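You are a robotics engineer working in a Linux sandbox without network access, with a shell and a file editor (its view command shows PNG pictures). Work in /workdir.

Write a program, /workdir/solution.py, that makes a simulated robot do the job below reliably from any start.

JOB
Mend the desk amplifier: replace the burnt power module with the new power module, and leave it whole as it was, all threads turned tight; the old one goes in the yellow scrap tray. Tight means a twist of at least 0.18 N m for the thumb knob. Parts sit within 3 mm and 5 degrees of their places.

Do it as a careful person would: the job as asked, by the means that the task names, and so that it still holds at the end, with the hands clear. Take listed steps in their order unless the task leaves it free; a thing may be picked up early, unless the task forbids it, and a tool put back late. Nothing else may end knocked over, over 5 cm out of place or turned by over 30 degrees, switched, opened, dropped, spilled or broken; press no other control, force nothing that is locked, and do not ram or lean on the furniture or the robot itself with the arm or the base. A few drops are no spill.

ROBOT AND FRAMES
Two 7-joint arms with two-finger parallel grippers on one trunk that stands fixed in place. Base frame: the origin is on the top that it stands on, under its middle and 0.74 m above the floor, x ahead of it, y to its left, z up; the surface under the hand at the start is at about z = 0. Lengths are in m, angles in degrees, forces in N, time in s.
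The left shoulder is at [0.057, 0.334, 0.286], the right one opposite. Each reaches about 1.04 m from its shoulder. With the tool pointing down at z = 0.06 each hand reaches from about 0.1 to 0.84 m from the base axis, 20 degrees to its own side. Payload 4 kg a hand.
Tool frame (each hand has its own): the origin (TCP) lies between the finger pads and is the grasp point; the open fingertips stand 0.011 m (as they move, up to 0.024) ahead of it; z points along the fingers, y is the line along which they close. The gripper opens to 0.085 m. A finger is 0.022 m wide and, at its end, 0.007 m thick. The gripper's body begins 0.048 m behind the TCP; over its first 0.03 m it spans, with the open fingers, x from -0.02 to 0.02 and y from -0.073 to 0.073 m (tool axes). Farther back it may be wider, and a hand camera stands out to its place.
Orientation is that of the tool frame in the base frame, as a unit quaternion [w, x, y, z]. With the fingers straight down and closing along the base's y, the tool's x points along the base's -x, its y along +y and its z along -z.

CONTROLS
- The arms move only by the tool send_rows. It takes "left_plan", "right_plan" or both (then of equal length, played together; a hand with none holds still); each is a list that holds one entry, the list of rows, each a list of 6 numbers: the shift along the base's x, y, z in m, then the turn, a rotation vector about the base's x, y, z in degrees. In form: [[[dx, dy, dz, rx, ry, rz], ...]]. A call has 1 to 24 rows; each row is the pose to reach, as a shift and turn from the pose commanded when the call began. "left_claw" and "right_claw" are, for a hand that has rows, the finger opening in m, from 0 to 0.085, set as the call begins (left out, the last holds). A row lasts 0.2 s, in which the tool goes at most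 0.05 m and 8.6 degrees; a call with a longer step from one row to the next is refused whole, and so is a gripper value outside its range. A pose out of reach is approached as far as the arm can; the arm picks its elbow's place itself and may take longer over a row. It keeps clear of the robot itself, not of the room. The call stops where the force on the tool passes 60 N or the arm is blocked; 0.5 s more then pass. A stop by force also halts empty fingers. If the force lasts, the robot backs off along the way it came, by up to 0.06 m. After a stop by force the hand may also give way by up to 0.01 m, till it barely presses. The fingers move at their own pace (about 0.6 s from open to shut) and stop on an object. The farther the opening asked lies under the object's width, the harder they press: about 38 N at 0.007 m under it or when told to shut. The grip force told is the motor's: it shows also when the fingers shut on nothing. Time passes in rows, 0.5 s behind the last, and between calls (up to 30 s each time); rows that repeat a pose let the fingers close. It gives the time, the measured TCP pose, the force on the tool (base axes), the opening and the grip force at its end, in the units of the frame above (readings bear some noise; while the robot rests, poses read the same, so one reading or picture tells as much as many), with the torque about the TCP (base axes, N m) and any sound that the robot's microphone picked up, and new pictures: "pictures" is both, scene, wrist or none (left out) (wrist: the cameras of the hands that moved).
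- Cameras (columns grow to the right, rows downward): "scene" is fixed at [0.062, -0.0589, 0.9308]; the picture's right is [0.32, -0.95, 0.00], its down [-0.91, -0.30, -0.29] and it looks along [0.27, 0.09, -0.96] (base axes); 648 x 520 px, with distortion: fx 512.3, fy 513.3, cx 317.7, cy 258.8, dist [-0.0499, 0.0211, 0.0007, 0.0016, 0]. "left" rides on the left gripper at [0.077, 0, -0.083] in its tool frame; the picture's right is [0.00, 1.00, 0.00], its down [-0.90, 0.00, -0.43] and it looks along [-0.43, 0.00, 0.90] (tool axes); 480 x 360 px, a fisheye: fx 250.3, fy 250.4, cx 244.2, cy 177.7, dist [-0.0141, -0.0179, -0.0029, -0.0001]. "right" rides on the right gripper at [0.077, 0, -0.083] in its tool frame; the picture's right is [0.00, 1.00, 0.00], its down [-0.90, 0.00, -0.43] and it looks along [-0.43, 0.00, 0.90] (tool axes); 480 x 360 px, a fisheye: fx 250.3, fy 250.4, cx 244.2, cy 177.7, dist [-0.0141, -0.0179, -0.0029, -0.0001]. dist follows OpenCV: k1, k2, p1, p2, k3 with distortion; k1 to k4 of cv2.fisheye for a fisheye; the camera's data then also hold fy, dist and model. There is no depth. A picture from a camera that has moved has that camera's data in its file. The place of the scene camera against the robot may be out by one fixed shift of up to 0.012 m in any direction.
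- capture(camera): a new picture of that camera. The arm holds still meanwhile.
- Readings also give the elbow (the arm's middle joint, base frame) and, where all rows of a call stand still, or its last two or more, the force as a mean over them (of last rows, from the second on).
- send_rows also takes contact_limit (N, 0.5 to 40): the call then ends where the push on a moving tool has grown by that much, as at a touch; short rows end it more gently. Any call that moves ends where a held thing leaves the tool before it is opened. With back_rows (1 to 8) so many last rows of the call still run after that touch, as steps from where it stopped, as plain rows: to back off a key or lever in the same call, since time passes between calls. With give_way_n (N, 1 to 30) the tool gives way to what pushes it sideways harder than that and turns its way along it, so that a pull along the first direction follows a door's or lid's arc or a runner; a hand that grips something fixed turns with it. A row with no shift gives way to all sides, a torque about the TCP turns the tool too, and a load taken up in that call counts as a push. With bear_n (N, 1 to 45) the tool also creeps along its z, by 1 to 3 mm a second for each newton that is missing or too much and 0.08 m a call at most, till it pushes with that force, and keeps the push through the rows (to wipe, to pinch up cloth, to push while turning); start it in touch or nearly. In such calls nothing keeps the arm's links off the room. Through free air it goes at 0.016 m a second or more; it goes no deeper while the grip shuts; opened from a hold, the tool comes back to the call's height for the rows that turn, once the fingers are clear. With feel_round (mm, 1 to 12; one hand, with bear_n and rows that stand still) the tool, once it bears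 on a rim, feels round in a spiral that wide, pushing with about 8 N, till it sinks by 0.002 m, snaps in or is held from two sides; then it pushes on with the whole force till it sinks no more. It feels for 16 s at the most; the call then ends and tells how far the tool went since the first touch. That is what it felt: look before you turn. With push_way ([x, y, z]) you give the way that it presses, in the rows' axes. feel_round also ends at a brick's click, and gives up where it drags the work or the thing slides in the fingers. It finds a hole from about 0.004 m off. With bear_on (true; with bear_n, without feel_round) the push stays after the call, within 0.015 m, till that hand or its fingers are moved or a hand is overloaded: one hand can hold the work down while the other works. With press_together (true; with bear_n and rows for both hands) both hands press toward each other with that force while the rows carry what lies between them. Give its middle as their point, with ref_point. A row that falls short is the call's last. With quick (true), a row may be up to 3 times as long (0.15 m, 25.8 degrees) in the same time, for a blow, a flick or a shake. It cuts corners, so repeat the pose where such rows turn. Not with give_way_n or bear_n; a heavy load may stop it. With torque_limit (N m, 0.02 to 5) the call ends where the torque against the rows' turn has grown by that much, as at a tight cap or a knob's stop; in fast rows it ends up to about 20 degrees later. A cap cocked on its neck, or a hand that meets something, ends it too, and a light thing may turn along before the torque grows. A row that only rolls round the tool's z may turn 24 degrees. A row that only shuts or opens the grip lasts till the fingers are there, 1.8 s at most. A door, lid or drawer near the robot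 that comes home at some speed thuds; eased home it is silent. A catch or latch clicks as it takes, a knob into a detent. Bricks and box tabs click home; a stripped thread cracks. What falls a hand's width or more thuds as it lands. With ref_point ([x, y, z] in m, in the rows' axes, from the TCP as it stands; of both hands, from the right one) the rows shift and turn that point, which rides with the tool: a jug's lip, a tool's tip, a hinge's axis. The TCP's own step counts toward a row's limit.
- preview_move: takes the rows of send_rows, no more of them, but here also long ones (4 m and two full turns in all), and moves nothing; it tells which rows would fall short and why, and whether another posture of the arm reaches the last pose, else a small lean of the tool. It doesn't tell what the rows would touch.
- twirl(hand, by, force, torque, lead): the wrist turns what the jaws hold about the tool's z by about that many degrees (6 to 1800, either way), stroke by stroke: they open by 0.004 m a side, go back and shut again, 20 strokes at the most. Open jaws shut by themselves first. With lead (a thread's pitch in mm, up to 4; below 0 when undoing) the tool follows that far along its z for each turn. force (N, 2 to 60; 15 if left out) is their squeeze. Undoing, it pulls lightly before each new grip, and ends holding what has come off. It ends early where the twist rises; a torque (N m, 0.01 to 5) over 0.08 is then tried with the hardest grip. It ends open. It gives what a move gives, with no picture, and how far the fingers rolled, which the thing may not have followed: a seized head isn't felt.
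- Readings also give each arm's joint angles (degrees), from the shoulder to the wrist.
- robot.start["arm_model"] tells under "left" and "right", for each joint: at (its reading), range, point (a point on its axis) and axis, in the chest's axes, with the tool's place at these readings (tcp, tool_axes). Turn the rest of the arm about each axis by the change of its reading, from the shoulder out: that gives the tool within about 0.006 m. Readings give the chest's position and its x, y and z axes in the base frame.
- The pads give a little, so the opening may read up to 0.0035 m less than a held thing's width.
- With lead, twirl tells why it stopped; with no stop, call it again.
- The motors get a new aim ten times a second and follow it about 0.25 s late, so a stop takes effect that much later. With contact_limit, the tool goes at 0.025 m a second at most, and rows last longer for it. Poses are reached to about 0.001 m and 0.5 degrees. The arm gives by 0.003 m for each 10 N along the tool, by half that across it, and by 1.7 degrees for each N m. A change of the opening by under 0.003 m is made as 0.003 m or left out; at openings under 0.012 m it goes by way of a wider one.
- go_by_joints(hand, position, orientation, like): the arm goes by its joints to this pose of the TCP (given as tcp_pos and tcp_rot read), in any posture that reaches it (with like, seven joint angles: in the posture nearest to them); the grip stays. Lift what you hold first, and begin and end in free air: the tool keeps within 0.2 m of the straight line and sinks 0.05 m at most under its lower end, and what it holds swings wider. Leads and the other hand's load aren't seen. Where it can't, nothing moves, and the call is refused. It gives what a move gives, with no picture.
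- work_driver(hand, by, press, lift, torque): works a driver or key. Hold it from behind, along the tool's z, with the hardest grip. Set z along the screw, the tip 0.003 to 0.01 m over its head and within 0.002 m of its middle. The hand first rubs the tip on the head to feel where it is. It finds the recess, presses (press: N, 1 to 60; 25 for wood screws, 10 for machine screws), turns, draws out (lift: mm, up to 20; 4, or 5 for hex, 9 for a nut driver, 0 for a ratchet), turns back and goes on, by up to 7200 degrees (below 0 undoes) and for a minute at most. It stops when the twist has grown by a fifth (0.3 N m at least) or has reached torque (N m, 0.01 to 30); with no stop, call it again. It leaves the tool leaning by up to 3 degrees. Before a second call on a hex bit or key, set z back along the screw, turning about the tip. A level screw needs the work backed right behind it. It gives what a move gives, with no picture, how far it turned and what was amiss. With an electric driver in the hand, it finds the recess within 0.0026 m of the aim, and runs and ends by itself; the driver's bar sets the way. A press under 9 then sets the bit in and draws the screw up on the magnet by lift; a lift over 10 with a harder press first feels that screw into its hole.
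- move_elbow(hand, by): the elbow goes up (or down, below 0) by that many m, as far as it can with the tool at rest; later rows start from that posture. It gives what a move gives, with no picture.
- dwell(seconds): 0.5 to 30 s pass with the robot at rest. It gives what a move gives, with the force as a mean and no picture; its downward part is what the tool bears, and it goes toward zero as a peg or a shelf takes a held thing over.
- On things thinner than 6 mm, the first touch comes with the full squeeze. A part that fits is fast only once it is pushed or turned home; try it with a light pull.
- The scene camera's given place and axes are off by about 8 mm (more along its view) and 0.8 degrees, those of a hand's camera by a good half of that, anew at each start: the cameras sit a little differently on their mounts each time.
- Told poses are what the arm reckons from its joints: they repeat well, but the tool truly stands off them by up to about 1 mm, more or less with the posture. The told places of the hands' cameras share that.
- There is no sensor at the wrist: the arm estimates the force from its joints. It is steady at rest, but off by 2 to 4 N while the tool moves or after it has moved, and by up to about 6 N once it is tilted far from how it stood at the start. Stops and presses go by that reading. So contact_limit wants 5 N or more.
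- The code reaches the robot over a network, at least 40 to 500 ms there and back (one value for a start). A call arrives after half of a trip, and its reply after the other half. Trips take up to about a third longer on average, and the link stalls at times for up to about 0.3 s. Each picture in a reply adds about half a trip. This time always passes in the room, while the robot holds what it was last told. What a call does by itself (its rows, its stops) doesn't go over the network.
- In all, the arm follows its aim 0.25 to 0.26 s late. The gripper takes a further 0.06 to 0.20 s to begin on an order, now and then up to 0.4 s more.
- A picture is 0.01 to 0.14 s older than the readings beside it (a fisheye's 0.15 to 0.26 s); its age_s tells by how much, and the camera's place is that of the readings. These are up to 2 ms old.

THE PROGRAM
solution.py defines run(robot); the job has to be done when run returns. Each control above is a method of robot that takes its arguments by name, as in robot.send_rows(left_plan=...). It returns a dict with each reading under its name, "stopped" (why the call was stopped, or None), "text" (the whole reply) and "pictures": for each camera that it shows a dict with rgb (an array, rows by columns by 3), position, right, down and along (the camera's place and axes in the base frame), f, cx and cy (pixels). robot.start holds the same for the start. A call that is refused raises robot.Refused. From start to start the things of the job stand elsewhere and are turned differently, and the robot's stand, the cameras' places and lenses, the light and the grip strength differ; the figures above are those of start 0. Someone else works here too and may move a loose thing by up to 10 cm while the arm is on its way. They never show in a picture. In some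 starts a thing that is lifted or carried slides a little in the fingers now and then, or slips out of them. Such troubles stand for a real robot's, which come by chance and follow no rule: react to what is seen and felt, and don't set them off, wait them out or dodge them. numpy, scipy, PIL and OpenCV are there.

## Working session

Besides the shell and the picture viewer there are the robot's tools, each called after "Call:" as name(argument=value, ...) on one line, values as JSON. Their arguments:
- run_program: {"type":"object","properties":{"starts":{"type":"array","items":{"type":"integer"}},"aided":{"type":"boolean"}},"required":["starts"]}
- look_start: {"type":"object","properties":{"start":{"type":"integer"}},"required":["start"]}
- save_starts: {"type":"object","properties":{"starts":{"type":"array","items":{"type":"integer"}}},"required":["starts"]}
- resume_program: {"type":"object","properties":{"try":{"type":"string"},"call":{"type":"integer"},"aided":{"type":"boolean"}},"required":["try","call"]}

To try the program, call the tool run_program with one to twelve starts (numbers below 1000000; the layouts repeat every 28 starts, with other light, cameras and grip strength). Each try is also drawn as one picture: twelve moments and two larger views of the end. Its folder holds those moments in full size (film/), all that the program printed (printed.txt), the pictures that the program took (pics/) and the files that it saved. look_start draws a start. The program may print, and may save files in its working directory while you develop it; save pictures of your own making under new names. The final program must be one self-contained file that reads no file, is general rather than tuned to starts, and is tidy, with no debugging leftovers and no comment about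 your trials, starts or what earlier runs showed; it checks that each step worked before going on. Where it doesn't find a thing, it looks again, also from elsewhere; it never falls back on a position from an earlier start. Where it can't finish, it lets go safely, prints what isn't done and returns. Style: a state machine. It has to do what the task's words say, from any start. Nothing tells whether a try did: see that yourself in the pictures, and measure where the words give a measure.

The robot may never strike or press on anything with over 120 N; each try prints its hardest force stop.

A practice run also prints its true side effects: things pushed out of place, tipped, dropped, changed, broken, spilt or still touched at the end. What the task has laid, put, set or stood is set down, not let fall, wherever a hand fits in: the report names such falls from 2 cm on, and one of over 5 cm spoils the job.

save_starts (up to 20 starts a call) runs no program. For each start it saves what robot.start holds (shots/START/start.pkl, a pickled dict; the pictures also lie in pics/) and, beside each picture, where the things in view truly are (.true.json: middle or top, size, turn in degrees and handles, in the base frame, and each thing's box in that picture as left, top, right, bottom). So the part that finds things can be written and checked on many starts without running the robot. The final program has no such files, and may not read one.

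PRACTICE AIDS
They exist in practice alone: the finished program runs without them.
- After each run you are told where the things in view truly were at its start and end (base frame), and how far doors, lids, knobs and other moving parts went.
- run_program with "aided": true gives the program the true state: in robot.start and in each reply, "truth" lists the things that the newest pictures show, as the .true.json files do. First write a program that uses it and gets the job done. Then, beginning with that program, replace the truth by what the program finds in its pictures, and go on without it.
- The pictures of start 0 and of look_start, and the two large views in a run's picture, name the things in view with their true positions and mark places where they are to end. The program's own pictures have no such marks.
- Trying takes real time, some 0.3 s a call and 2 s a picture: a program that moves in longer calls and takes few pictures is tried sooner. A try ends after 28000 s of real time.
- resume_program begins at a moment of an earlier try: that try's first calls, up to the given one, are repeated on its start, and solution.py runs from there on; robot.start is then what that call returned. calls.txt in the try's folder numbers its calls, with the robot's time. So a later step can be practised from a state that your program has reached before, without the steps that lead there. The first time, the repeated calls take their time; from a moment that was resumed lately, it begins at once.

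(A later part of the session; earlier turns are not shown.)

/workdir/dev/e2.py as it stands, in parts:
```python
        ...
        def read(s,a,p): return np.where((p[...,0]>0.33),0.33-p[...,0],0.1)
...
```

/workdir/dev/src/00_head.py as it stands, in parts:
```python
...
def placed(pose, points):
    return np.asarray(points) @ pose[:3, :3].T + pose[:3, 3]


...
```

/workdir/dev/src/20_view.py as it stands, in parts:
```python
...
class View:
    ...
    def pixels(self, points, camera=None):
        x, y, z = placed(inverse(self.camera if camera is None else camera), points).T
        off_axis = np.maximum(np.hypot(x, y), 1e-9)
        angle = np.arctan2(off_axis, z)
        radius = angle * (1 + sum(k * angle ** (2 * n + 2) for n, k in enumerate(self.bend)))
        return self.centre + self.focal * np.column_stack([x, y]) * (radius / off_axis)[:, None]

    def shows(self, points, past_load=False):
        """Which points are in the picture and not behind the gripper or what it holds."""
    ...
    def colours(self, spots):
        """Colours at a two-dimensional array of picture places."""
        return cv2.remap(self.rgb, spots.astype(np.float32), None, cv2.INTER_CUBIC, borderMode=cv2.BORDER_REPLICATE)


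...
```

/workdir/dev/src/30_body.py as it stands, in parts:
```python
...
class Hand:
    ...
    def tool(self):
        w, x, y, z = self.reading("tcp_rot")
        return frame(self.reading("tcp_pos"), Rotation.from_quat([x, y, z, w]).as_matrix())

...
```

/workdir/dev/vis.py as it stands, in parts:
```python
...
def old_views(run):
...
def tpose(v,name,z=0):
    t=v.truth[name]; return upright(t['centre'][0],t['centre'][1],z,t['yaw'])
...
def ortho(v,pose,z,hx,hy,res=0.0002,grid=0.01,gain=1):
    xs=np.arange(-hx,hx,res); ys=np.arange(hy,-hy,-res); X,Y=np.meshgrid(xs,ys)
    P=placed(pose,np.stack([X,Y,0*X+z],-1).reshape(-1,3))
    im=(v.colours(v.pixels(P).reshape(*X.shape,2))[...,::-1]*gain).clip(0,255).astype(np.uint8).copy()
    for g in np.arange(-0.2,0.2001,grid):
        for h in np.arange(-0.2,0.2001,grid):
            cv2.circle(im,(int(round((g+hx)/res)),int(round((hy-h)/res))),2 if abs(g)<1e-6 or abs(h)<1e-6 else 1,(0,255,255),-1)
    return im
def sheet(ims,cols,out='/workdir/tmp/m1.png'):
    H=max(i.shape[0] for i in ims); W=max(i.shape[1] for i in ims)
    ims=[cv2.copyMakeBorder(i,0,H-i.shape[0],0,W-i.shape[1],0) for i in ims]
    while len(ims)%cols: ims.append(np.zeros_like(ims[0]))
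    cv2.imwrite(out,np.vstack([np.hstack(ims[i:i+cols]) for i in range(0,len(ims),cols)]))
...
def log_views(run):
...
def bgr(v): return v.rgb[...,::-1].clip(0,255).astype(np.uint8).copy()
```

```bash
cd /workdir && cat dev/recorder.py dev/e2.py dev/vis.py dev/t_plan.py dev/mont.py
```

```text
# ---- dev-only recorder
import pickle as _pickle, time as _time, traceback as _tb
class _Rec:
    def __init__(s, robot):
        s._r = robot; s.Refused = robot.Refused; s.start = robot.start; s.log = []; s.tag = ''; s.truth = {}; s.t0 = _time.time()
        if 'arm_model' not in s.start:
            s.start = dict(s.start); s.start['arm_model'] = _pickle.load(open('/workdir/shots/0/start.pkl', 'rb'))['arm_model']
        s._note('start', {}, s.start)
    def _note(s, name, kw, rep):
        d = {k: v for k, v in rep.items() if k != 'pictures'}
        d['pictures'] = {c: {**{k: v for k, v in p.items() if k != 'rgb'}, 'png': cv2.imencode('.png', np.ascontiguousarray(p['rgb']))[1]} for c, p in (rep.get('pictures') or {}).items()}
        for t in rep.get('truth') or []: s.truth[t['name']] = t
        if 'clock' in rep: s.clock = rep['clock']
        s.log.append(dict(call=name, kw=kw, rep=d, tag=s.tag, real=_time.time() - s.t0))
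        txt = rep.get('text', '')
        if rep.get('stopped') or 'leant' in txt or rep.get('heard'):
            print('   [%d %.0fs %s]' % (len(s.log) - 1, s.clock, name), ' | '.join(x for x in txt.split('\n') if not x.startswith(('clock', 'left_', 'right_', 'chest', 'picture', 'truth')))[:300])
    def __getattr__(s, name):
        f = getattr(s._r, name)
        def call(**kw):
            try: rep = f(**kw)
            except s.Refused as e:
                print('   REFUSED', name, e); s.log.append(dict(call=name, kw=kw, rep={'refused': str(e), 'pictures': {}}, tag=s.tag, real=_time.time() - s.t0)); raise
            s._note(name, kw, rep); return rep
        return call
    def save(s):
        _pickle.dump(s.log, open('log.pkl', 'wb')); print('calls', len(s.log), 'clock', s.clock, 'real %.0f' % (_time.time() - s.t0))
_run = run
def run(robot):
    global REC
    REC = _Rec(robot)
    try: _run(REC)
    except Exception: _tb.print_exc(); print(_tb.format_exc())
    finally: REC.save()
def run(robot):
    link=Link(robot); room=Room(); H={h:Hand(link,room,h) for h in HANDS}
    H['left'].other=H['right']; H['right'].other=H['left']
    for h in HANDS: H[h].park()
    hand=H['left']
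    def turn_to(goal,q7):
        q=goal.copy(); q[6]=q7; hand.travel(q)
    m,l,q=hand.rate([pointing_down(0.19,0,0.34,0)]); print('survey',m,l,q.round())
    robot.tag='survey'
    base=wrapped(q[6],90)
    sign=np.sign(hand.posture[6])
    for k in (135,45,-45,-135):
        turn_to(q,np.clip(base+sign*k-np.sign(base*sign)*0,-170,170)); hand.look()
    class G:
        def read(s,a,p): return np.where((p[...,0]>0.33),0.33-p[...,0],0.1)
    global GROUND; GROUND=G(); room.open_ground=1
    T=lambda n: upright(*robot.truth[n]['centre'][:2],0,robot.truth[n]['yaw'])
    room.boxes['amp']=(T('amplifier lid'),(0.152,0.135,0.082))
    p=T('amplifier lid')
    robot.tag='calib'
    m,l,q=hand.rate([pointing_down(p[0,3],p[1,3],0.14,0)]); print('calib',m,l,q.round())
    for k in (-90,0,90):
        turn_to(q,sign*k); hand.look()
    robot.tag='module'
    p=T('new power module'); best=[]
    for h in HANDS:
        for k in (0,180,90,270):
            g=p@pointing_down(0,-0.004,0.046,k)
            best.append((*H[h].rate([raised(g,0.07),g],0.046),h,k,g))
            print(h,k,'%.3f %.3f'%best[-1][:2])
    m,l,q,h,k,g=max(best,key=lambda b:b[0]-0.05*(b[4]%180>0)); print('module',h,k,m,l,q.round())
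    hand=H[h]; hand.other.park(); hand.set_fingers(0.046); hand.travel(q); hand.look()
    hand.glide(raised(g,0.035)); hand.look(); print('posture',hand.posture,hand.reading('elbow'))
    r=robot.preview_move(**{h+'_plan':[[[0,0,-0.035,0,0,0]]]}); print(r['text'][-300:])
# dev helpers: load sources and logged views
import pickle,glob,os,sys
def load_src(*names):
    fs=sorted(glob.glob('/workdir/dev/src/*.py'))
    return ''.join(open(f).read() for f in fs if not names or os.path.basename(f)[:2] in names)
exec(load_src('00','10','20','22','24'))
np.set_printoptions(precision=4,suppress=True,linewidth=200)
class Stub:
    def __init__(s,name): s.name=name; s.mount=np.eye(4); s.load=None; s.load_pose=None
STUB={h:Stub(h) for h in HANDS}
def old_views(run):
    L=pickle.load(open(f'/workdir/runs/{run}/log.pkl','rb')); out=[]
    for tag,r in L:
        if not tag.startswith('snap'): continue
        for h in HANDS:
            if h in r['pictures'] and tag.split(':')[1]==h:
                st=STUB[h]; w,x,y,z=r[h+'_tcp_rot']; st.tool=frame(r[h+'_tcp_pos'],Rotation.from_quat([x,y,z,w]).as_matrix()); st.opening=r[h+'_gripper_width']
                v=View(r['pictures'][h],st); v.tag=tag; v.truth={t['name']:t for t in r.get('truth',[])}; v.op=st.opening; out.append(v)
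    return out
def tpose(v,name,z=0):
    t=v.truth[name]; return upright(t['centre'][0],t['centre'][1],z,t['yaw'])
def desc(p): 
    return '(%.4f %.4f %.4f) yaw %.2f tilt %.2f'%(*p[:3,3],yaw_of(p),np.degrees(np.arccos(np.clip(abs(p[2,2]),-1,1))))
def draw(v,thing,pose,S=3,reach=2.5,held=False,im=None):
    if im is None: im=cv2.resize(v.rgb[...,::-1].clip(0,255).astype(np.uint8),None,fx=S,fy=S,interpolation=cv2.INTER_CUBIC)
    m=match_edges(v,thing.edges,thing.solids,pose,reach,held); r=m.misses(pose)
    for p,q,e in zip(v.pixels(placed(pose,m.points)),m.spots,r):
        c=lambda a:tuple(int(round(x)) for x in (a+0.5)*S-0.5)
        cv2.circle(im,c(p),1,(0,255,0) if abs(e)<0.9 else (0,0,255),-1)
        if abs(e)>=0.9: cv2.line(im,c(p),c(q),(0,255,255),1)
    return im
def ortho(v,pose,z,hx,hy,res=0.0002,grid=0.01,gain=1):
    xs=np.arange(-hx,hx,res); ys=np.arange(hy,-hy,-res); X,Y=np.meshgrid(xs,ys)
    P=placed(pose,np.stack([X,Y,0*X+z],-1).reshape(-1,3))
    im=(v.colours(v.pixels(P).reshape(*X.shape,2))[...,::-1]*gain).clip(0,255).astype(np.uint8).copy()
    for g in np.arange(-0.2,0.2001,grid):
        for h in np.arange(-0.2,0.2001,grid):
            cv2.circle(im,(int(round((g+hx)/res)),int(round((hy-h)/res))),2 if abs(g)<1e-6 or abs(h)<1e-6 else 1,(0,255,255),-1)
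    return im
def sheet(ims,cols,out='/workdir/tmp/m1.png'):
    H=max(i.shape[0] for i in ims); W=max(i.shape[1] for i in ims)
    ims=[cv2.copyMakeBorder(i,0,H-i.shape[0],0,W-i.shape[1],0) for i in ims]
    while len(ims)%cols: ims.append(np.zeros_like(ims[0]))
    cv2.imwrite(out,np.vstack([np.hstack(ims[i:i+cols]) for i in range(0,len(ims),cols)]))
class Th: pass
def refine_geometry(views,poses,groups,solids,view_spread=(3e-4,3e-4,3e-4,0.1,0.1,0.1),reach=2,held=False,common=(0.002,0.002,1e-6,1e-3,1e-3,1)):
    """groups: name->edges. Solves per group: outward offset, dz, dx, dy"""
    names=list(groups); rows=[]
    for i,(v,p) in enumerate(zip(views,poses)):
        for g,n in enumerate(names):
            e=groups[n]; m=match_edges(v,e,solids,p,reach,held)
            if len(m.points):
                idx=np.linalg.norm(m.points[:,None,:2]-e[None,:,:2],axis=2).argmin(1)
                rows.append((i,g,m,e[idx,3:6]))
    G=len(names)
    spread=[0.002,0.002,0.001,0.001]*G+list(view_spread)*len(views)
    def misses(x):
        gp=x[:4*G].reshape(G,4); vp=x[4*G:].reshape(-1,6); out=[]
        P=[p@twist(s) for p,s in zip(poses,vp)]
        for i,g,m,D in rows:
            pts=m.points+gp[g,0]*D+[gp[g,2],gp[g,3],gp[g,1]]
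            out.append(np.sum((m.view.pixels(placed(P[i],pts))-m.spots)*m.normals,1))
        return np.concatenate(out)*4
    x=solve_robustly(misses,spread,3); r=misses(x)/4; gi=np.concatenate([[g]*len(m.points) for i,g,m,D in rows])
    for g,n in enumerate(names):
        print('%-10s out %+.2f dz %+.2f dx %+.2f dy %+.2f  n=%d  mad %.2f px'%(n,*(x[4*g:4*g+4]*1e3),(gi==g).sum(),1.48*np.median(np.abs(r[gi==g])) if (gi==g).any() else 0))
def log_views(run):
    L=pickle.load(open(f'/workdir/runs/{run}/log.pkl','rb')); out=[]; cur=None; hands={h:Stub(h) for h in HANDS}; truth={}
    for i,e in enumerate(L):
        r=e['rep']
        if 'left_tcp_pos' in r: cur=r
        truth={**truth,**{t['name']:t for t in r.get('truth') or []}}
        if e['call']=='capture':
            h=e['kw']['camera']
            if h not in HANDS: continue
            st=hands[h]; w,x,y,z=cur[h+'_tcp_rot']; st.tool=frame(cur[h+'_tcp_pos'],Rotation.from_quat([x,y,z,w]).as_matrix()); st.opening=cur[h+'_gripper_width']
            p=dict(r['pictures'][h]); p['rgb']=cv2.imdecode(p['png'],1)
            v=View(p,st); v.tag=e['tag']; v.truth=truth; v.op=st.opening; v.call=i; out.append(v)
    return out
def bgr(v): return v.rgb[...,::-1].clip(0,255).astype(np.uint8).copy()
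import pickle,time,sys
src=''.join(open(f'/workdir/dev/src/{f}').read() for f in ('00_head.py','10_arm.py','30_body.py'))
exec(src)
np.set_printoptions(precision=3,suppress=True,linewidth=200)
class Fake:
    class Refused(Exception): pass
    def __init__(s,k):
        s.start=pickle.load(open(f'/workdir/shots/{k}/start.pkl','rb')); s.state=dict(s.start); s.n=0; s.t=0
        s.arms={h:Arm(s.start,h) for h in HANDS}
    def go_by_joints(s,hand,position,orientation,like):
        s.t+=0.9+np.abs(np.array(like)-s.state[hand+'_joint angles']).max()/20
        s.state=dict(s.state); s.state[hand+'_joint angles']=like; s.state[hand+'_tcp_pos']=position; s.state[hand+'_tcp_rot']=orientation; s.n+=1
        return s.state
for k in range(28):
    r=Fake(k); link=Link(r); room=Room(); H={h:Hand(link,room,h) for h in HANDS}
    H['left'].other=H['right']; H['right'].other=H['left']
    t=time.time(); out=[]
    for h in HANDS:
        try:
            g=H[h].arm.parked(); g[6]=H[h].posture[6]
            p=H[h].plan(g); out.append((h,len(p),H[h].gaps(H[h].posture[None])[0])); H[h].park()
        except Trouble as e: out.append(str(e))
    print(k,out,r.n,'%.1f'%r.t,'%.2f'%(time.time()-t))
a=H['left'].arm; print(a.signs,a.shoulder,a.upper,a.fore,a.wrist,H['right'].arm.signs)
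print(a.chain(a.parked())[0][0],a.chain(a.parked())[2])
print(a.solve(pointing_down(0.25,0,0.09,0),Hand.SWIVELS))
t=time.time(); print(H['left'].rate([pointing_down(0.25,0,0.09,0),pointing_down(0.25,0,0.19,0)]),time.time()-t)
import sys, cv2, numpy as np
# usage: mont.py out cols scale files...
out, cols, sc = sys.argv[1], int(sys.argv[2]), float(sys.argv[3])
ims=[]
for f in sys.argv[4:]:
    im=cv2.imread(f); im=cv2.resize(im,None,fx=sc,fy=sc,interpolation=cv2.INTER_CUBIC if sc>1 else cv2.INTER_AREA)
    cv2.putText(im,f.split('/')[-1][:-4],(4,14),0,0.5,(0,0,255),1); ims.append(im)
H=max(i.shape[0] for i in ims); W=max(i.shape[1] for i in ims)
ims=[cv2.copyMakeBorder(i,0,H-i.shape[0],0,W-i.shape[1],0) for i in ims]
while len(ims)%cols: ims.append(np.zeros_like(ims[0]))
cv2.imwrite(out,np.vstack([np.hstack(ims[i:i+cols]) for i in range(0,len(ims),cols)]))
```

```bash
cd /workdir && ls runs shots/0 shots/0/pics && cat shots/0/pics/*scene*.true.json | head -c 3000; echo; python3 - <<'E'
import json,glob
for k in range(28):
    T={}
    for f in glob.glob(f'/workdir/shots/{k}/pics/*.true.json'):
        d=json.load(open(f))
        d=d if isinstance(d,list) else d.get('things',d)
        for t in d: T[t['name']]=t
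    def s(n):
        t=T.get(n)
        return '%-22s'%('-' if t is None else '(%.3f %.3f %4d)'%(t['centre'][0],t['centre'][1],t['yaw']))
    print('%2d'%k,s('amplifier lid'),s('new power module'),s('yellow scrap tray'),s('leaflet'))
E
```

```text
runs:
003_start21
004_start0
005_start0
006_start0
007_start0
008_start0
009_start0
010_start0
011_start0
012_start0
013_start0
014_start0
015_start0
016_start0
017_start0
018_start13
018_start2
018_start21
018_start25
018_start4
018_start7

shots/0:
pics
start.pkl

shots/0/pics:
000_left.json
000_left.png
000_left.true.json
000_right.json
000_right.png
000_right.true.json
000_scene.json
000_scene.png
000_scene.true.json
{"time_s": 0.0, "things": [{"name": "amplifier case", "centre": [0.247, 0.004, 0.04], "size": [0.15, 0.133, 0.08], "yaw": -78.0, "tilt": 0, "foot_top_z": [0.0, 0.08], "box": [270, 261, 357, 343]}, {"name": "amplifier lid", "centre": [0.247, 0.004, 0.055], "size": [0.15, 0.11, 0.026], "yaw": -78.0, "tilt": 0, "foot_top_z": [0.042, 0.068], "box": [269, 262, 363, 336]}, {"name": "new power module", "centre": [0.21, -0.174, 0.018], "size": [0.042, 0.054, 0.035], "yaw": -38.0, "tilt": 0, "foot_top_z": [0.0, 0.035], "box": [388, 336, 425, 374]}, {"name": "thumb knob", "centre": [0.247, 0.004, 0.075], "size": [0.028, 0.028, 0.014], "yaw": -78.0, "tilt": 0, "foot_top_z": [0.068, 0.082], "box": [308, 286, 325, 304]}, {"name": "scrap tray", "top": [0.25, 0.195, 0.004], "size": [0.114, 0.094], "yaw": -90.0}, {"name": "lid", "centre": [0.42, 0.47, 0.23], "size": [0.032, 0.032, 0.013], "yaw": -70.0, "tilt": 0, "foot_top_z": [0.224, 0.237], "box": [63, 68, 86, 89]}, {"name": "leaflet", "centre": [0.534, 0.03, 0.133], "size": [0.42, 0.193, 0.265], "yaw": -70.0, "tilt": 0, "foot_top_z": [0.0, 0.265], "box": [225, 50, 493, 212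]}, {"name": "water bottle", "centre": [0.42, 0.47, 0.127], "size": [0.064, 0.064, 0.213], "yaw": -70.0, "tilt": 0, "foot_top_z": [0.02, 0.233], "box": [67, 76, 137, 158]}, {"name": "parts bin", "centre": [0.62, 0.5, 0.083], "size": [0.15, 0.235, 0.125], "yaw": -90.0, "tilt": 0, "foot_top_z": [0.02, 0.145], "handles": [[0.506, 0.5, 0.085]], "box": [65, -11, 195, 114]}, {"name": "yellow scrap tray", "centre": [0.25, 0.195, 0.012], "size": [0.12, 0.1, 0.024], "yaw": -90.0, "tilt": 0, "foot_top_z": [0.0, 0.024], "box": [177, 233, 258, 304]}, {"name": "mug", "centre": [0.28, 0.48, 0.068], "size": [0.116, 0.078, 0.095], "yaw": -120.0, "tilt": 0, "foot_top_z": [0.02, 0.115], "handles": [[0.253, 0.434, 0.076]], "box": [34, 156, 99, 219]}, {"name": "yellow mini breadboard", "centre": [0.685, 0.53, 0.028], "size": [0.035, 0.046, 0.008], "yaw": -78.0, "tilt": 0, "foot_top_z": [0.024, 0.033], "box": [138, 29, 153, 40]}]}
 0 (0.247 0.004  -78)     (0.210 -0.174  -38)    (0.250 0.195  -90)     (0.534 0.030  -70)    
 1 (0.222 -0.041 -159)    (0.235 -0.315  -95)    (0.250 0.195  -90)     (0.463 -0.091  -86)   
 2 (0.207 -0.036   -9)    (0.066 -0.220   94)    (0.250 0.195  -90)     (0.463 -0.020  -98)   
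 3 (0.199 -0.006  -67)    (0.039 -0.147 -159)    (0.200 0.195  -90)     (0.466 -0.036  -75)   
 4 (0.221 -0.093  -57)    (0.076 -0.200  151)    (0.250 0.195  -90)     (0.439 -0.070  -89)   
 5 (0.190 0.019 -104)     (0.219 -0.153  -98)    (0.250 0.195  -90)     (0.468 -0.036  -75)   
 6 (0.215 0.023  -91)     (0.121 -0.137  -89)    (0.250 0.195  -90)     (0.466 0.087  -84)    
 7 (0.192 0.080   80)     (0.221 0.289  118)     -                      -                     
 8 (0.203 0.017 -117)     (0.247 -0.168   34)    (0.250 0.195  -90)     (0.494 0.071 -111)    
 9 (0.259 0.008 -117)     (0.093 -0.063 -165)    (0.250 0.195  -90)     (0.502 0.102  -82)    
10 (0.207 0.010 -126)     (0.182 -0.135   80)    (0.250 0.195  -90)     (0.472 0.041  -82)    
11 (0.203 0.028  -96)     (0.230 -0.137  130)    (0.250 0.195  -90)     (0.503 -0.052  -87)   
12 (0.178 -0.031 -131)    (0.099 -0.184  -55)    (0.250 0.195  -90)     (0.442 -0.134 -103)   
13 (0.237 -0.029 -123)    (0.178 -0.257 -136)    (0.250 0.195  -90)     (0.528 0.029  -79)    
14 (0.181 0.006  -80)     (0.110 -0.228   68)    (0.250 0.195  -90)     (0.444 -0.107  -76)   
15 (0.222 -0.077  -95)    (0.116 0.108  -44)     (0.250 0.195  -90)     (0.479 0.110  -80)    
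16 (0.172 -0.026  -46)    (0.255 -0.238  133)    (0.250 0.195  -90)     (0.487 0.007  -89)    
17 (0.221 -0.009  -60)    (0.168 -0.254 -102)    (0.250 0.195  -90)     (0.467 0.006 -100)    
18 (0.216 0.021  -98)     (0.068 -0.145   84)    (0.250 0.195  -90)     (0.530 0.060 -105)    
19 (0.196 -0.045  -51)    (0.180 -0.282   55)    (0.250 0.195  -90)     (0.439 -0.127  -99)   
20 (0.167 -0.030   86)    (0.041 0.190 -111)     -                      -                     
21 (0.214 -0.046   77)    (-0.002 0.095  103)    -                      -                     
22 (0.220 0.072   60)     (0.071 0.129   -2)     -                      -                     
23 (0.247 -0.012 -121)    (0.171 -0.163   96)    (0.250 0.195  -90)     (0.501 -0.003  -90)   
24 (0.246 -0.055 -102)    (0.331 -0.239    7)    (0.250 0.195  -90)     (0.523 0.017  -84)    
25 (0.194 -0.020  -68)    (0.170 -0.311  -96)    (0.250 0.195  -90)     (0.471 0.006  -75)    
26 (0.155 -0.022  -13)    (0.039 -0.164  167)    (0.250 0.195  -90)     (0.430 0.011  -87)    
27 (0.234 -0.016 -122)    (0.230 -0.202  170)    (0.250 0.195  -90)     (0.494 0.017  -81)    
```

View /workdir/start0/pics/000_scene.png

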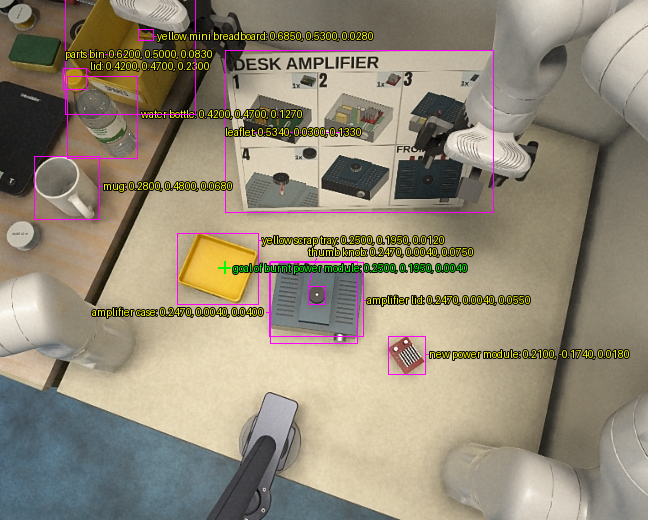

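```bash
cd /workdir && cat > tmp/o1.py <<'E'
exec(open('/workdir/dev/vis.py').read())
ims=[]
res=0.003
xs=np.arange(-0.2,0.6,res); ys=np.arange(-0.5,0.5,res)
X,Y=np.meshgrid(xs[::-1],ys[::-1],indexing='ij')
for k in (2,7,21):
    vs=[v for v in log_views(f'018_start{k}') if v.tag=='survey']
    for v in vs:
        P=np.stack([X,Y,0*X],-1).reshape(-1,3)
        im=v.colours(v.pixels(P).reshape(*X.shape,2))[...,::-1].clip(0,255).astype(np.uint8).copy()
        im[~v.shows(P).reshape(X.shape)]=0
        ims.append(im)
sheet(ims,4)
E
python3 tmp/o1.py
```

```text
(no output)
```

View /workdir/tmp/m1.png

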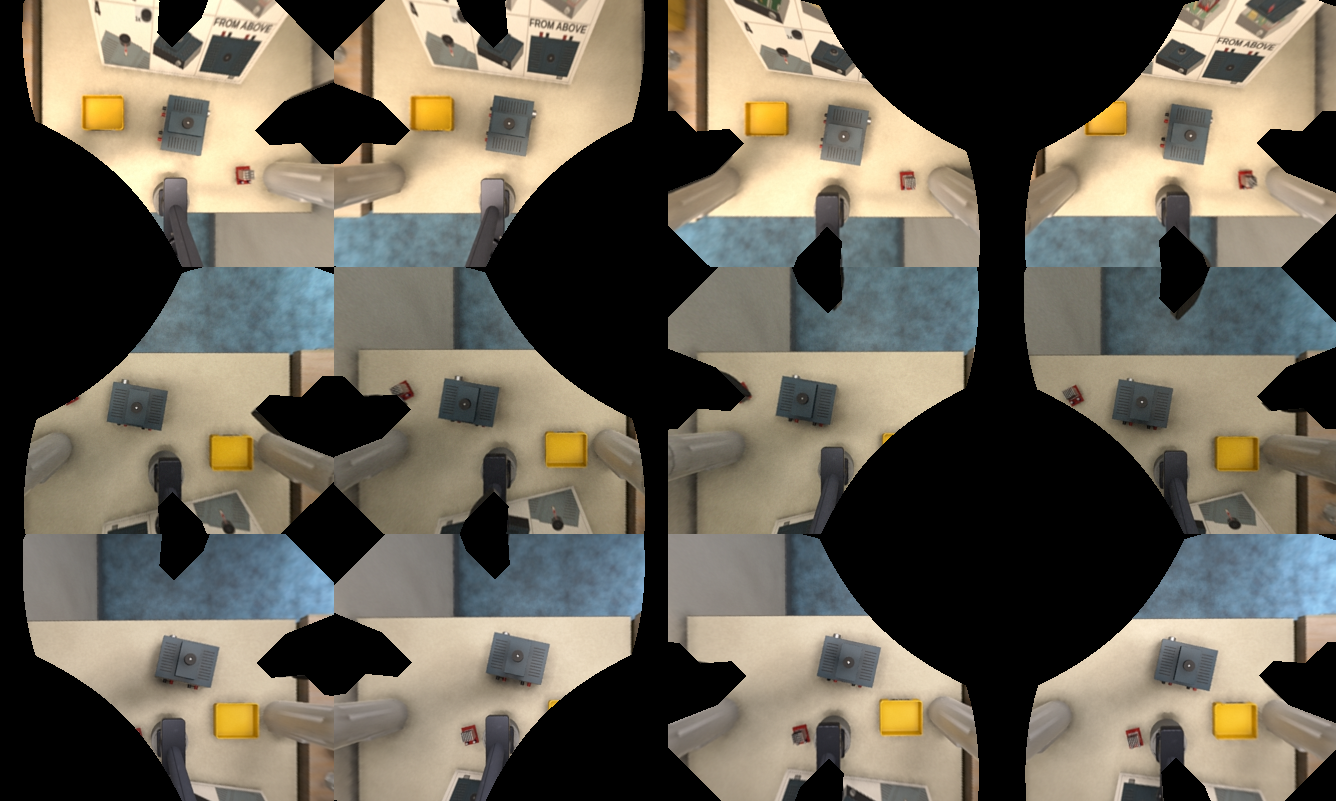

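```bash
cd /workdir && ls runs/012_start0 runs/014_start0 | head -30; python3 - <<'E'
import pickle,glob,numpy as np
np.set_printoptions(precision=4,suppress=True,linewidth=200)
for r in range(4,15):
    try: L=pickle.load(open(f'/workdir/runs/{r:03d}_start0/log.pkl','rb'))
    except Exception as e: print(r,e); continue
    for tag,rep in L:
        if 'fingers rolled' in rep:
            h='left' if 'left' in tag else ('right' if 'right' in tag else 'left')
            print(r,tag[:60],'t%.0f'%rep['clock'],rep['fingers rolled'],rep.get('strokes'),'z',rep[h+'_tcp_pos'][2],'w',rep[h+'_gripper_width'],rep[h+'_joint angles'],(rep['stopped'] or '')[:40])
E
```

```text
runs/012_start0:
calls.txt
film
film.png
log.pkl
pics
printed.txt
solution.py

runs/014_start0:
calls.txt
film
film.png
log.pkl
pics
printed.txt
solution.py
4  t80 -720.0 6 z 0.3001 w 0.0853 [-35.6, 34.4, -75.9, 87.2, 33.4, 84.4, 138.8] 
4 snap:right: t80 -720.0 6 z 0.095 w 0.0415 [27.1, 37.2, -48.0, 115.4, 39.7, 44.3, 92.9] 
5  t153 -810.0 6 z 0.3001 w 0.0853 [-35.6, 34.4, -75.9, 87.2, 33.4, 84.4, 138.9] 
5 snap:right: t153 -810.0 6 z 0.0975 w 0.0415 [16.3, 51.0, -71.6, 114.9, 57.8, 59.9, 166.5] 
5  t221 -720.0 5 z 0.3001 w 0.0853 [-35.6, 34.4, -75.9, 87.2, 33.4, 84.4, 138.9] it has come off its thread and is still 
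5 snap:right: t221 -720.0 5 z 0.1059 w 0.0279 [15.3, 50.7, -73.3, 114.5, 57.1, 61.1, 166.8] 
```

```bash
cd /workdir && cat > tmp/o2.py <<'E'
exec(open('/workdir/dev/vis.py').read())
def sample(v,pose,hx,hy,z,off=(0,0)):
    X,Y=np.meshgrid(np.linspace(-hx,hx,15)+off[0],np.linspace(-hy,hy,15)+off[1])
    P=placed(pose,np.stack([X,Y,0*X+z],-1).reshape(-1,3)); s=v.shows(P)
    return v.colours(v.pixels(P)[None])[0][s]
def feat(c): 
    l=np.log(np.maximum(c,0)+8); return np.stack([l[:,0]-l[:,1],l[:,1]-l[:,2],l.mean(1)],1)
for k in (2,4,7,13,21,25):
    vs=log_views(f'018_start{k}')
    for v in (vs[0],vs[2],vs[5],vs[-1]):
        tb=sample(v,np.eye(4),0.15,0.3,0,(0.15,0))
        if not len(tb): continue
        t=np.median(feat(tb),0); out='%2d %-6s %-5s table %s'%(k,v.tag,v.hand.name,np.median(tb,0).round())
        for n,a in (('amplifier lid',(0.06,0.045,0.053)),('yellow scrap tray',(0.04,0.03,0.004)),('new power module',(0.018,0.003,0.011,(0,0.022))),('thumb knob',(0.009,0.009,0.082))):
            if n in v.truth:
                c=sample(v,tpose(v,n),*a)
                if len(c)>50: out+=' | %s %s'%(n.split()[-1],(np.median(feat(c),0)-t).round(2))
        print(out)
E
python3 tmp/o2.py
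```

```text
 2 survey left  table [244. 208. 165.] | lid [-0.16 -0.2  -0.73] | tray [ 0.18  1.12 -0.41] | module [ 0.02 -0.01  0.  ] | knob [-0.03 -0.12 -0.93]
 2 survey left  table [229. 195. 157.] | lid [-0.11 -0.16 -0.52] | tray [ 0.17  1.18 -0.35] | module [ 0.09 -0.09 -0.37] | knob [-0.03 -0.11 -0.66]
 2 calib  left  table [229. 190. 152.] | lid [-0.11 -0.17 -0.81] | tray [ 0.18  1.45 -0.49] | module [ 0.04 -0.09 -0.33] | knob [-0.   -0.1  -0.89]
 2 calib  left  table [221. 193. 154.] | lid [-0.19 -0.2  -0.99] | tray [ 0.2   1.72 -0.72] | knob [-0.04 -0.12 -1.43]
 4 survey left  table [174. 157. 137.] | lid [-0.2  -0.22 -0.64] | tray [ 0.19  1.11 -0.3 ] | module [ 0.09 -0.07 -0.27] | knob [-0.05 -0.12 -0.87]
 4 survey left  table [186. 163. 142.] | lid [-0.13 -0.18 -0.44] | tray [ 0.19  1.16 -0.35] | module [ 0.1  -0.05 -0.17] | knob [-0.03 -0.11 -0.63]
 4 calib  left  table [180. 167. 148.] | lid [-0.14 -0.18 -0.95] | module [ 0.07 -0.08 -0.54] | knob [-0.03 -0.11 -1.  ]
 4 module left  table [130. 119. 103.] | lid [-0.23 -0.24 -0.4 ] | module [ 0.3  -0.08 -0.98]
 7 survey left  table [169. 154. 124.] | lid [-0.16 -0.19 -0.68] | tray [ 0.18  1.37 -0.34] | module [ 0.83 -0.16 -1.13] | knob [-0.04 -0.12 -0.86]
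 7 survey left  table [168. 156. 128.] | lid [-0.19 -0.2  -0.79] | knob [-0.12 -0.15 -0.95]
 7 calib  left  table [135. 125. 103.] | lid [-0.21 -0.21 -0.81] | module [ 0.62 -0.02 -1.01] | knob [-0.07 -0.15 -1.41]
 7 module right table [165. 169. 148.] | module [ 0.2  -0.13 -0.42]
13 survey left  table [152. 140. 126.] | lid [-0.18 -0.2  -0.77] | tray [ 0.19  1.14 -0.41] | knob [-0.04 -0.12 -1.04]
13 survey left  table [157. 146. 131.] | lid [-0.13 -0.18 -0.72] | tray [ 0.19  1.2  -0.41] | module [ 0.91 -0.11 -1.15] | knob [-0.04 -0.11 -0.97]
13 calib  left  table [168. 160. 144.] | lid [-0.14 -0.18 -1.1 ] | tray [ 0.2   1.48 -0.72] | knob [-0.03 -0.12 -1.25]
13 module left  table [137. 130. 117.] | module [ 0.12 -0.06 -1.48]
21 survey left  table [196. 175. 150.] | lid [-0.12 -0.17 -0.52] | tray [ 0.15  1.14 -0.25] | knob [-0.04 -0.12 -0.72]
21 survey left  table [185. 168. 143.] | lid [-0.13 -0.18 -0.53] | tray [ 0.13  1.02 -0.11] | module [ 0.04 -0.01 -0.1 ] | knob [-0.04 -0.12 -0.81]
21 calib  left  table [178. 160. 135.] | lid [-0.22 -0.22 -0.91] | tray [ 0.14  1.17 -0.1 ] | knob [-0.04 -0.13 -1.5 ]
21 module right table [195. 174. 147.] | module [ 0.36 -0.01 -1.41]
25 survey left  table [195. 184. 161.] | lid [-0.16 -0.2  -0.78] | tray [ 0.18  1.09 -0.35] | knob [-0.03 -0.12 -1.02]
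25 survey left  table [215. 196. 173.] | lid [-0.11 -0.17 -0.59] | tray [ 0.18  1.19 -0.36] | knob [-0.02 -0.11 -0.78]
25 calib  left  table [207. 197. 173.] | lid [-0.14 -0.19 -0.99] | tray [ 0.19  1.47 -0.54] | knob [-0.03 -0.12 -1.13]
25 calib  left  table [211. 200. 175.] | lid [-0.21 -0.21 -1.07] | knob [-0.05 -0.13 -1.66]
```

```bash
cd /workdir && for r in 009 010 011 012 013 014; do echo == $r; grep -n -i -E "twirl|rolled|twist|strokes" runs/${r}_start0/printed.txt | cut -c1-260 | head -14; grep twirl runs/${r}_start0/calls.txt | cut -c1-200; done
```

```text
== 009
13 80.0 s twirl
14 153.0 s twirl
16 221.1 s twirl
== 010
13 80.0 s twirl
14 153.0 s twirl
16 221.1 s twirl
== 011
13 80.0 s twirl
14 153.0 s twirl
16 221.1 s twirl
== 012
13 80.0 s twirl
14 153.0 s twirl
16 221.1 s twirl
== 013
13 80.0 s twirl
14 153.0 s twirl
16 221.1 s twirl
== 014
13 80.0 s twirl
14 153.0 s twirl
16 221.1 s twirl
```

```bash
cd /workdir && cat > tmp/o3.py <<'E'
exec(open('/workdir/dev/vis.py').read())
ims=[]
for k in (2,4,7,13,21,25):
    vs=log_views(f'018_start{k}')
    for v in vs[:4]+vs[-2:]:
        p=tpose(v,'new power module') if 'new power module' in v.truth else np.eye(4)
        ims.append(ortho(v,p,0.012,0.055,0.05,0.0005,grid=1))
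sheet(ims,6)
E
python3 tmp/o3.py
```

```text
(no output)
```

View /workdir/tmp/m1.png

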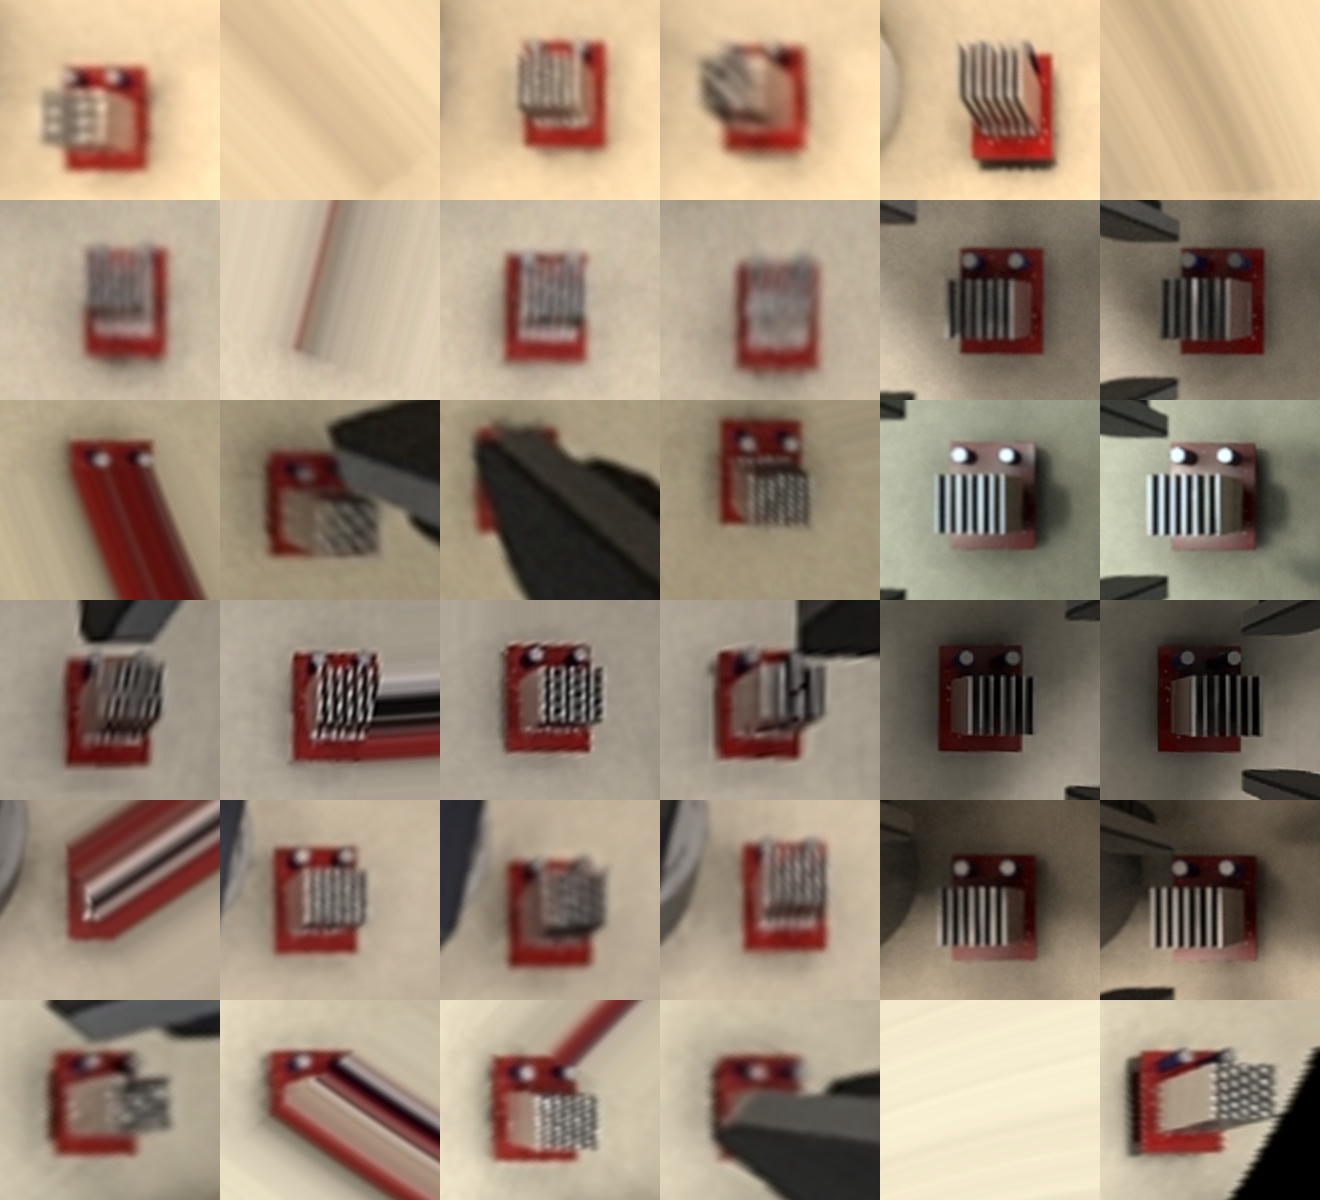

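```bash
cd /workdir && grep -l -i "twist" runs/*/printed.txt; for r in 015 016 017; do echo == $r; tail -n 25 runs/${r}_start0/printed.txt | cut -c1-330; done; tail -n 30 runs/017_start0/solution.py
```

```text
runs/015_start0/printed.txt
runs/017_start0/printed.txt
== 015
       amplifier case [0.243, 0.003, 0.04] -78.0 0
0 -40.0 [-0.22, 0.29, -0.14]
       thumb knob [0.244, 0.004, 0.075] -114.0 0
       amplifier case [0.243, 0.003, 0.04] -78.0 0
1 -41.0 [-0.22, 0.22, -0.14]
       thumb knob [0.244, 0.004, 0.075] -115.0 0
       amplifier case [0.243, 0.003, 0.04] -78.0 0
2 -41.7 [-0.42, 0.18, -0.12]
       thumb knob [0.244, 0.004, 0.075] -116.0 0
       amplifier case [0.243, 0.003, 0.04] -78.0 0
3 -42.8 [-0.13, -0.03, -0.25]
       thumb knob [0.244, 0.004, 0.075] -116.0 0
       amplifier case [0.243, 0.003, 0.04] -78.0 0
4 -43.9 [-0.45, 0.32, -0.02]
       thumb knob [0.244, 0.004, 0.075] -117.0 0
       amplifier case [0.243, 0.003, 0.04] -78.0 0
5 -44.7 [-0.29, 0.13, -0.12]
       thumb knob [0.244, 0.004, 0.075] -118.0 0
       amplifier case [0.243, 0.003, 0.04] -78.0 0
6 -45.9 [-0.32, 0.31, -0.03]
       thumb knob [0.244, 0.004, 0.075] -119.0 0
       amplifier case [0.243, 0.003, 0.04] -78.0 0
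7 -46.7 [-0.11, 0.27, 0.03]
       thumb knob [0.244, 0.004, 0.075] -119.0 0
       amplifier case [0.243, 0.003, 0.04] -78.0 0
== 016
-37:-0.42 k-111 c-78 | -33:-0.33 k-108 c-78 | -30:-0.23 k-106 c-78 | -27:-0.22 k-102 c-78 | -24:-0.27 k-100 c-78 | -21:-0.25 k-97 c-78 | -18:-0.10 k-93 c-78 | -15:-0.33 k-91 c-78 | -12:-0.23 k-88 c-78 | -9:-0.18 k-84 c-78 | -6:-0.14 k-81 c-78 | -3:-0.15 k-78 c-78 | -0:-0.15 k-76 c-78 | 3:-0.09 k-73 c-78 | 6:-0.03 k-69 c-78 | 9:-
18:-0.09 k-57 c-78 | 15:-0.08 k-61 c-78 | 12:-0.09 k-63 c-78 | 9:-0.09 k-66 c-78 | 6:-0.08 k-69 c-78 | 3:-0.06 k-73 c-78 | -0:-0.03 k-75 c-78 | -3:-0.07 k-78 c-78 | -6:0.05 k-81 c-78 | -9:0.13 k-84 c-78 | -12:0.09 k-87 c-78 | -15:0.03 k-90 c-78 | -18:0.04 k-93 c-78 | -21:0.05 k-96 c-78 | -24:0.05 k-99 c-78 | -27:0.08 k-102 c-78 
== 017
0.1 54.0 -> 17.0 case -78.0 28.0 2 the twist at the wrist rose to the torque asked for [0.22, -0.16, 0.0] 1209.8 None
0.18 107.0 -> -29.0 case -79.0 122.0 3 the twist at the wrist rose to the torque asked for [0.11, 0.11, -0.12] 1233.6 None
0.25 61.0 -> -40.0 case -79.0 93.0 3 the twist at the wrist rose to the torque asked for [-0.11, -0.11, -0.02] 1257.1 None
0.3 51.0 -> -44.0 case -79.0 73.0 3 the twist at the wrist rose to the torque asked for [-0.01, 0.08, -0.04] 1279.4 None
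0.1 46.0 -> -24.0 case -79.0 61.0 3 the twist at the wrist rose to the torque asked for [0.3, -0.18, -0.05] 1308.5 None
0.18 66.0 -> -29.0 case -79.0 73.0 3 the twist at the wrist rose to the torque asked for [-0.22, 0.41, -0.13] 1330.5 None
0.25 61.0 -> -35.0 case -79.0 73.0 3 the twist at the wrist rose to the torque asked for [-0.1, 0.18, -0.05] 1360.0 None
0.3 55.0 -> -42.0 case -79.0 73.0 3 the twist at the wrist rose to the torque asked for [-0.05, -0.02, -0.06] 1389.9 None
0.25 48.0 -> -44.0 case -79.0 73.0 3 the twist at the wrist rose to the torque asked for [0.06, 0.1, -0.01] 1420.2 None
0.35 46.0 -> -50.0 case -79.0 73.0 3 the twist at the wrist rose to the torque asked for [-0.06, -0.19, -0.1] 1450.1 None
        return q
def goj(b, K, h, p, R, q3=0):
    q = K[h].ik(np.array(p, float), R, q3)
    b.note(b.r.go_by_joints(hand=h, position=[float(x) for x in p], orientation=[float(x) for x in R2q(R)], like=[float(x) for x in np.degrees(q)]))
    print('   like', np.degrees(q).round(1)); b.show(h, 'goj'); b.extra()
def T(b,*names):
    for n in names:
        t=thing(b.last,n)
        if t: print('      ',n,t['centre'],t['yaw'],t['tilt'])
def gj(b, K, h, p, R, q3=0):
    q = K[h].ik(np.array(p, float), R, q3)
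    b.note(b.r.go_by_joints(hand=h, position=[float(x) for x in p], orientation=[float(x) for x in R2q(R)], like=[float(x) for x in np.degrees(q)]))
    if b.last['stopped'] or 'leant' in b.last['text']: b.show(h); b.extra()
def gq(b, K, h, qd):
    p, R = K[h].fk(np.radians(qd))[:2]
    b.note(b.r.go_by_joints(hand=h, position=[float(x) for x in p], orientation=[float(x) for x in R2q(R)], like=[float(x) for x in qd]))
    b.show(h,'gq'); b.extra()
np.set_printoptions(suppress=True)
def run(robot):
    b = Bot(robot)
    try:
        b.note(robot.dwell(seconds=0.5))
        h='left'
        def rel(): return wrap(thing(b.last,'thumb knob')['yaw']-thing(b.last,'amplifier case')['yaw'])
        for tq in (0.1,0.18,0.25,0.3,0.1,0.18,0.25,0.3,0.25,0.35):
            b.note(robot.twirl(hand=h, by=-90, force=40, lead=-1.0)); r0=rel()
            b.note(robot.twirl(hand=h, by=240, force=20, lead=1.0, torque=tq))
            print(tq,r0,'->',rel(),'case',thing(b.last,'amplifier case')['yaw'],b.last['fingers rolled'],b.last['strokes'],b.last['stopped'],b.last[h+'_ft_torque'],b.last['clock'],b.last.get('heard'))
    finally:
        b.save()
```

```bash
cd /workdir && cat > tmp/o4.py <<'E'
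exec(open('/workdir/dev/vis.py').read())
ims=[]
n=0
for r in range(4,15):
    vs=old_views(f'{r:03d}_start0')
    for i,v in enumerate(vs):
        im=cv2.resize(bgr(v),None,fx=0.4,fy=0.4,interpolation=cv2.INTER_AREA)
        cv2.putText(im,'%d.%d %s z%.3f'%(r,i,v.hand.name[0],v.tool[2,3]),(2,12),0,0.45,(0,0,255),1)
        ims.append(im)
print(len(ims))
sheet(ims,8)
E
python3 tmp/o4.py
```

```text
103
```

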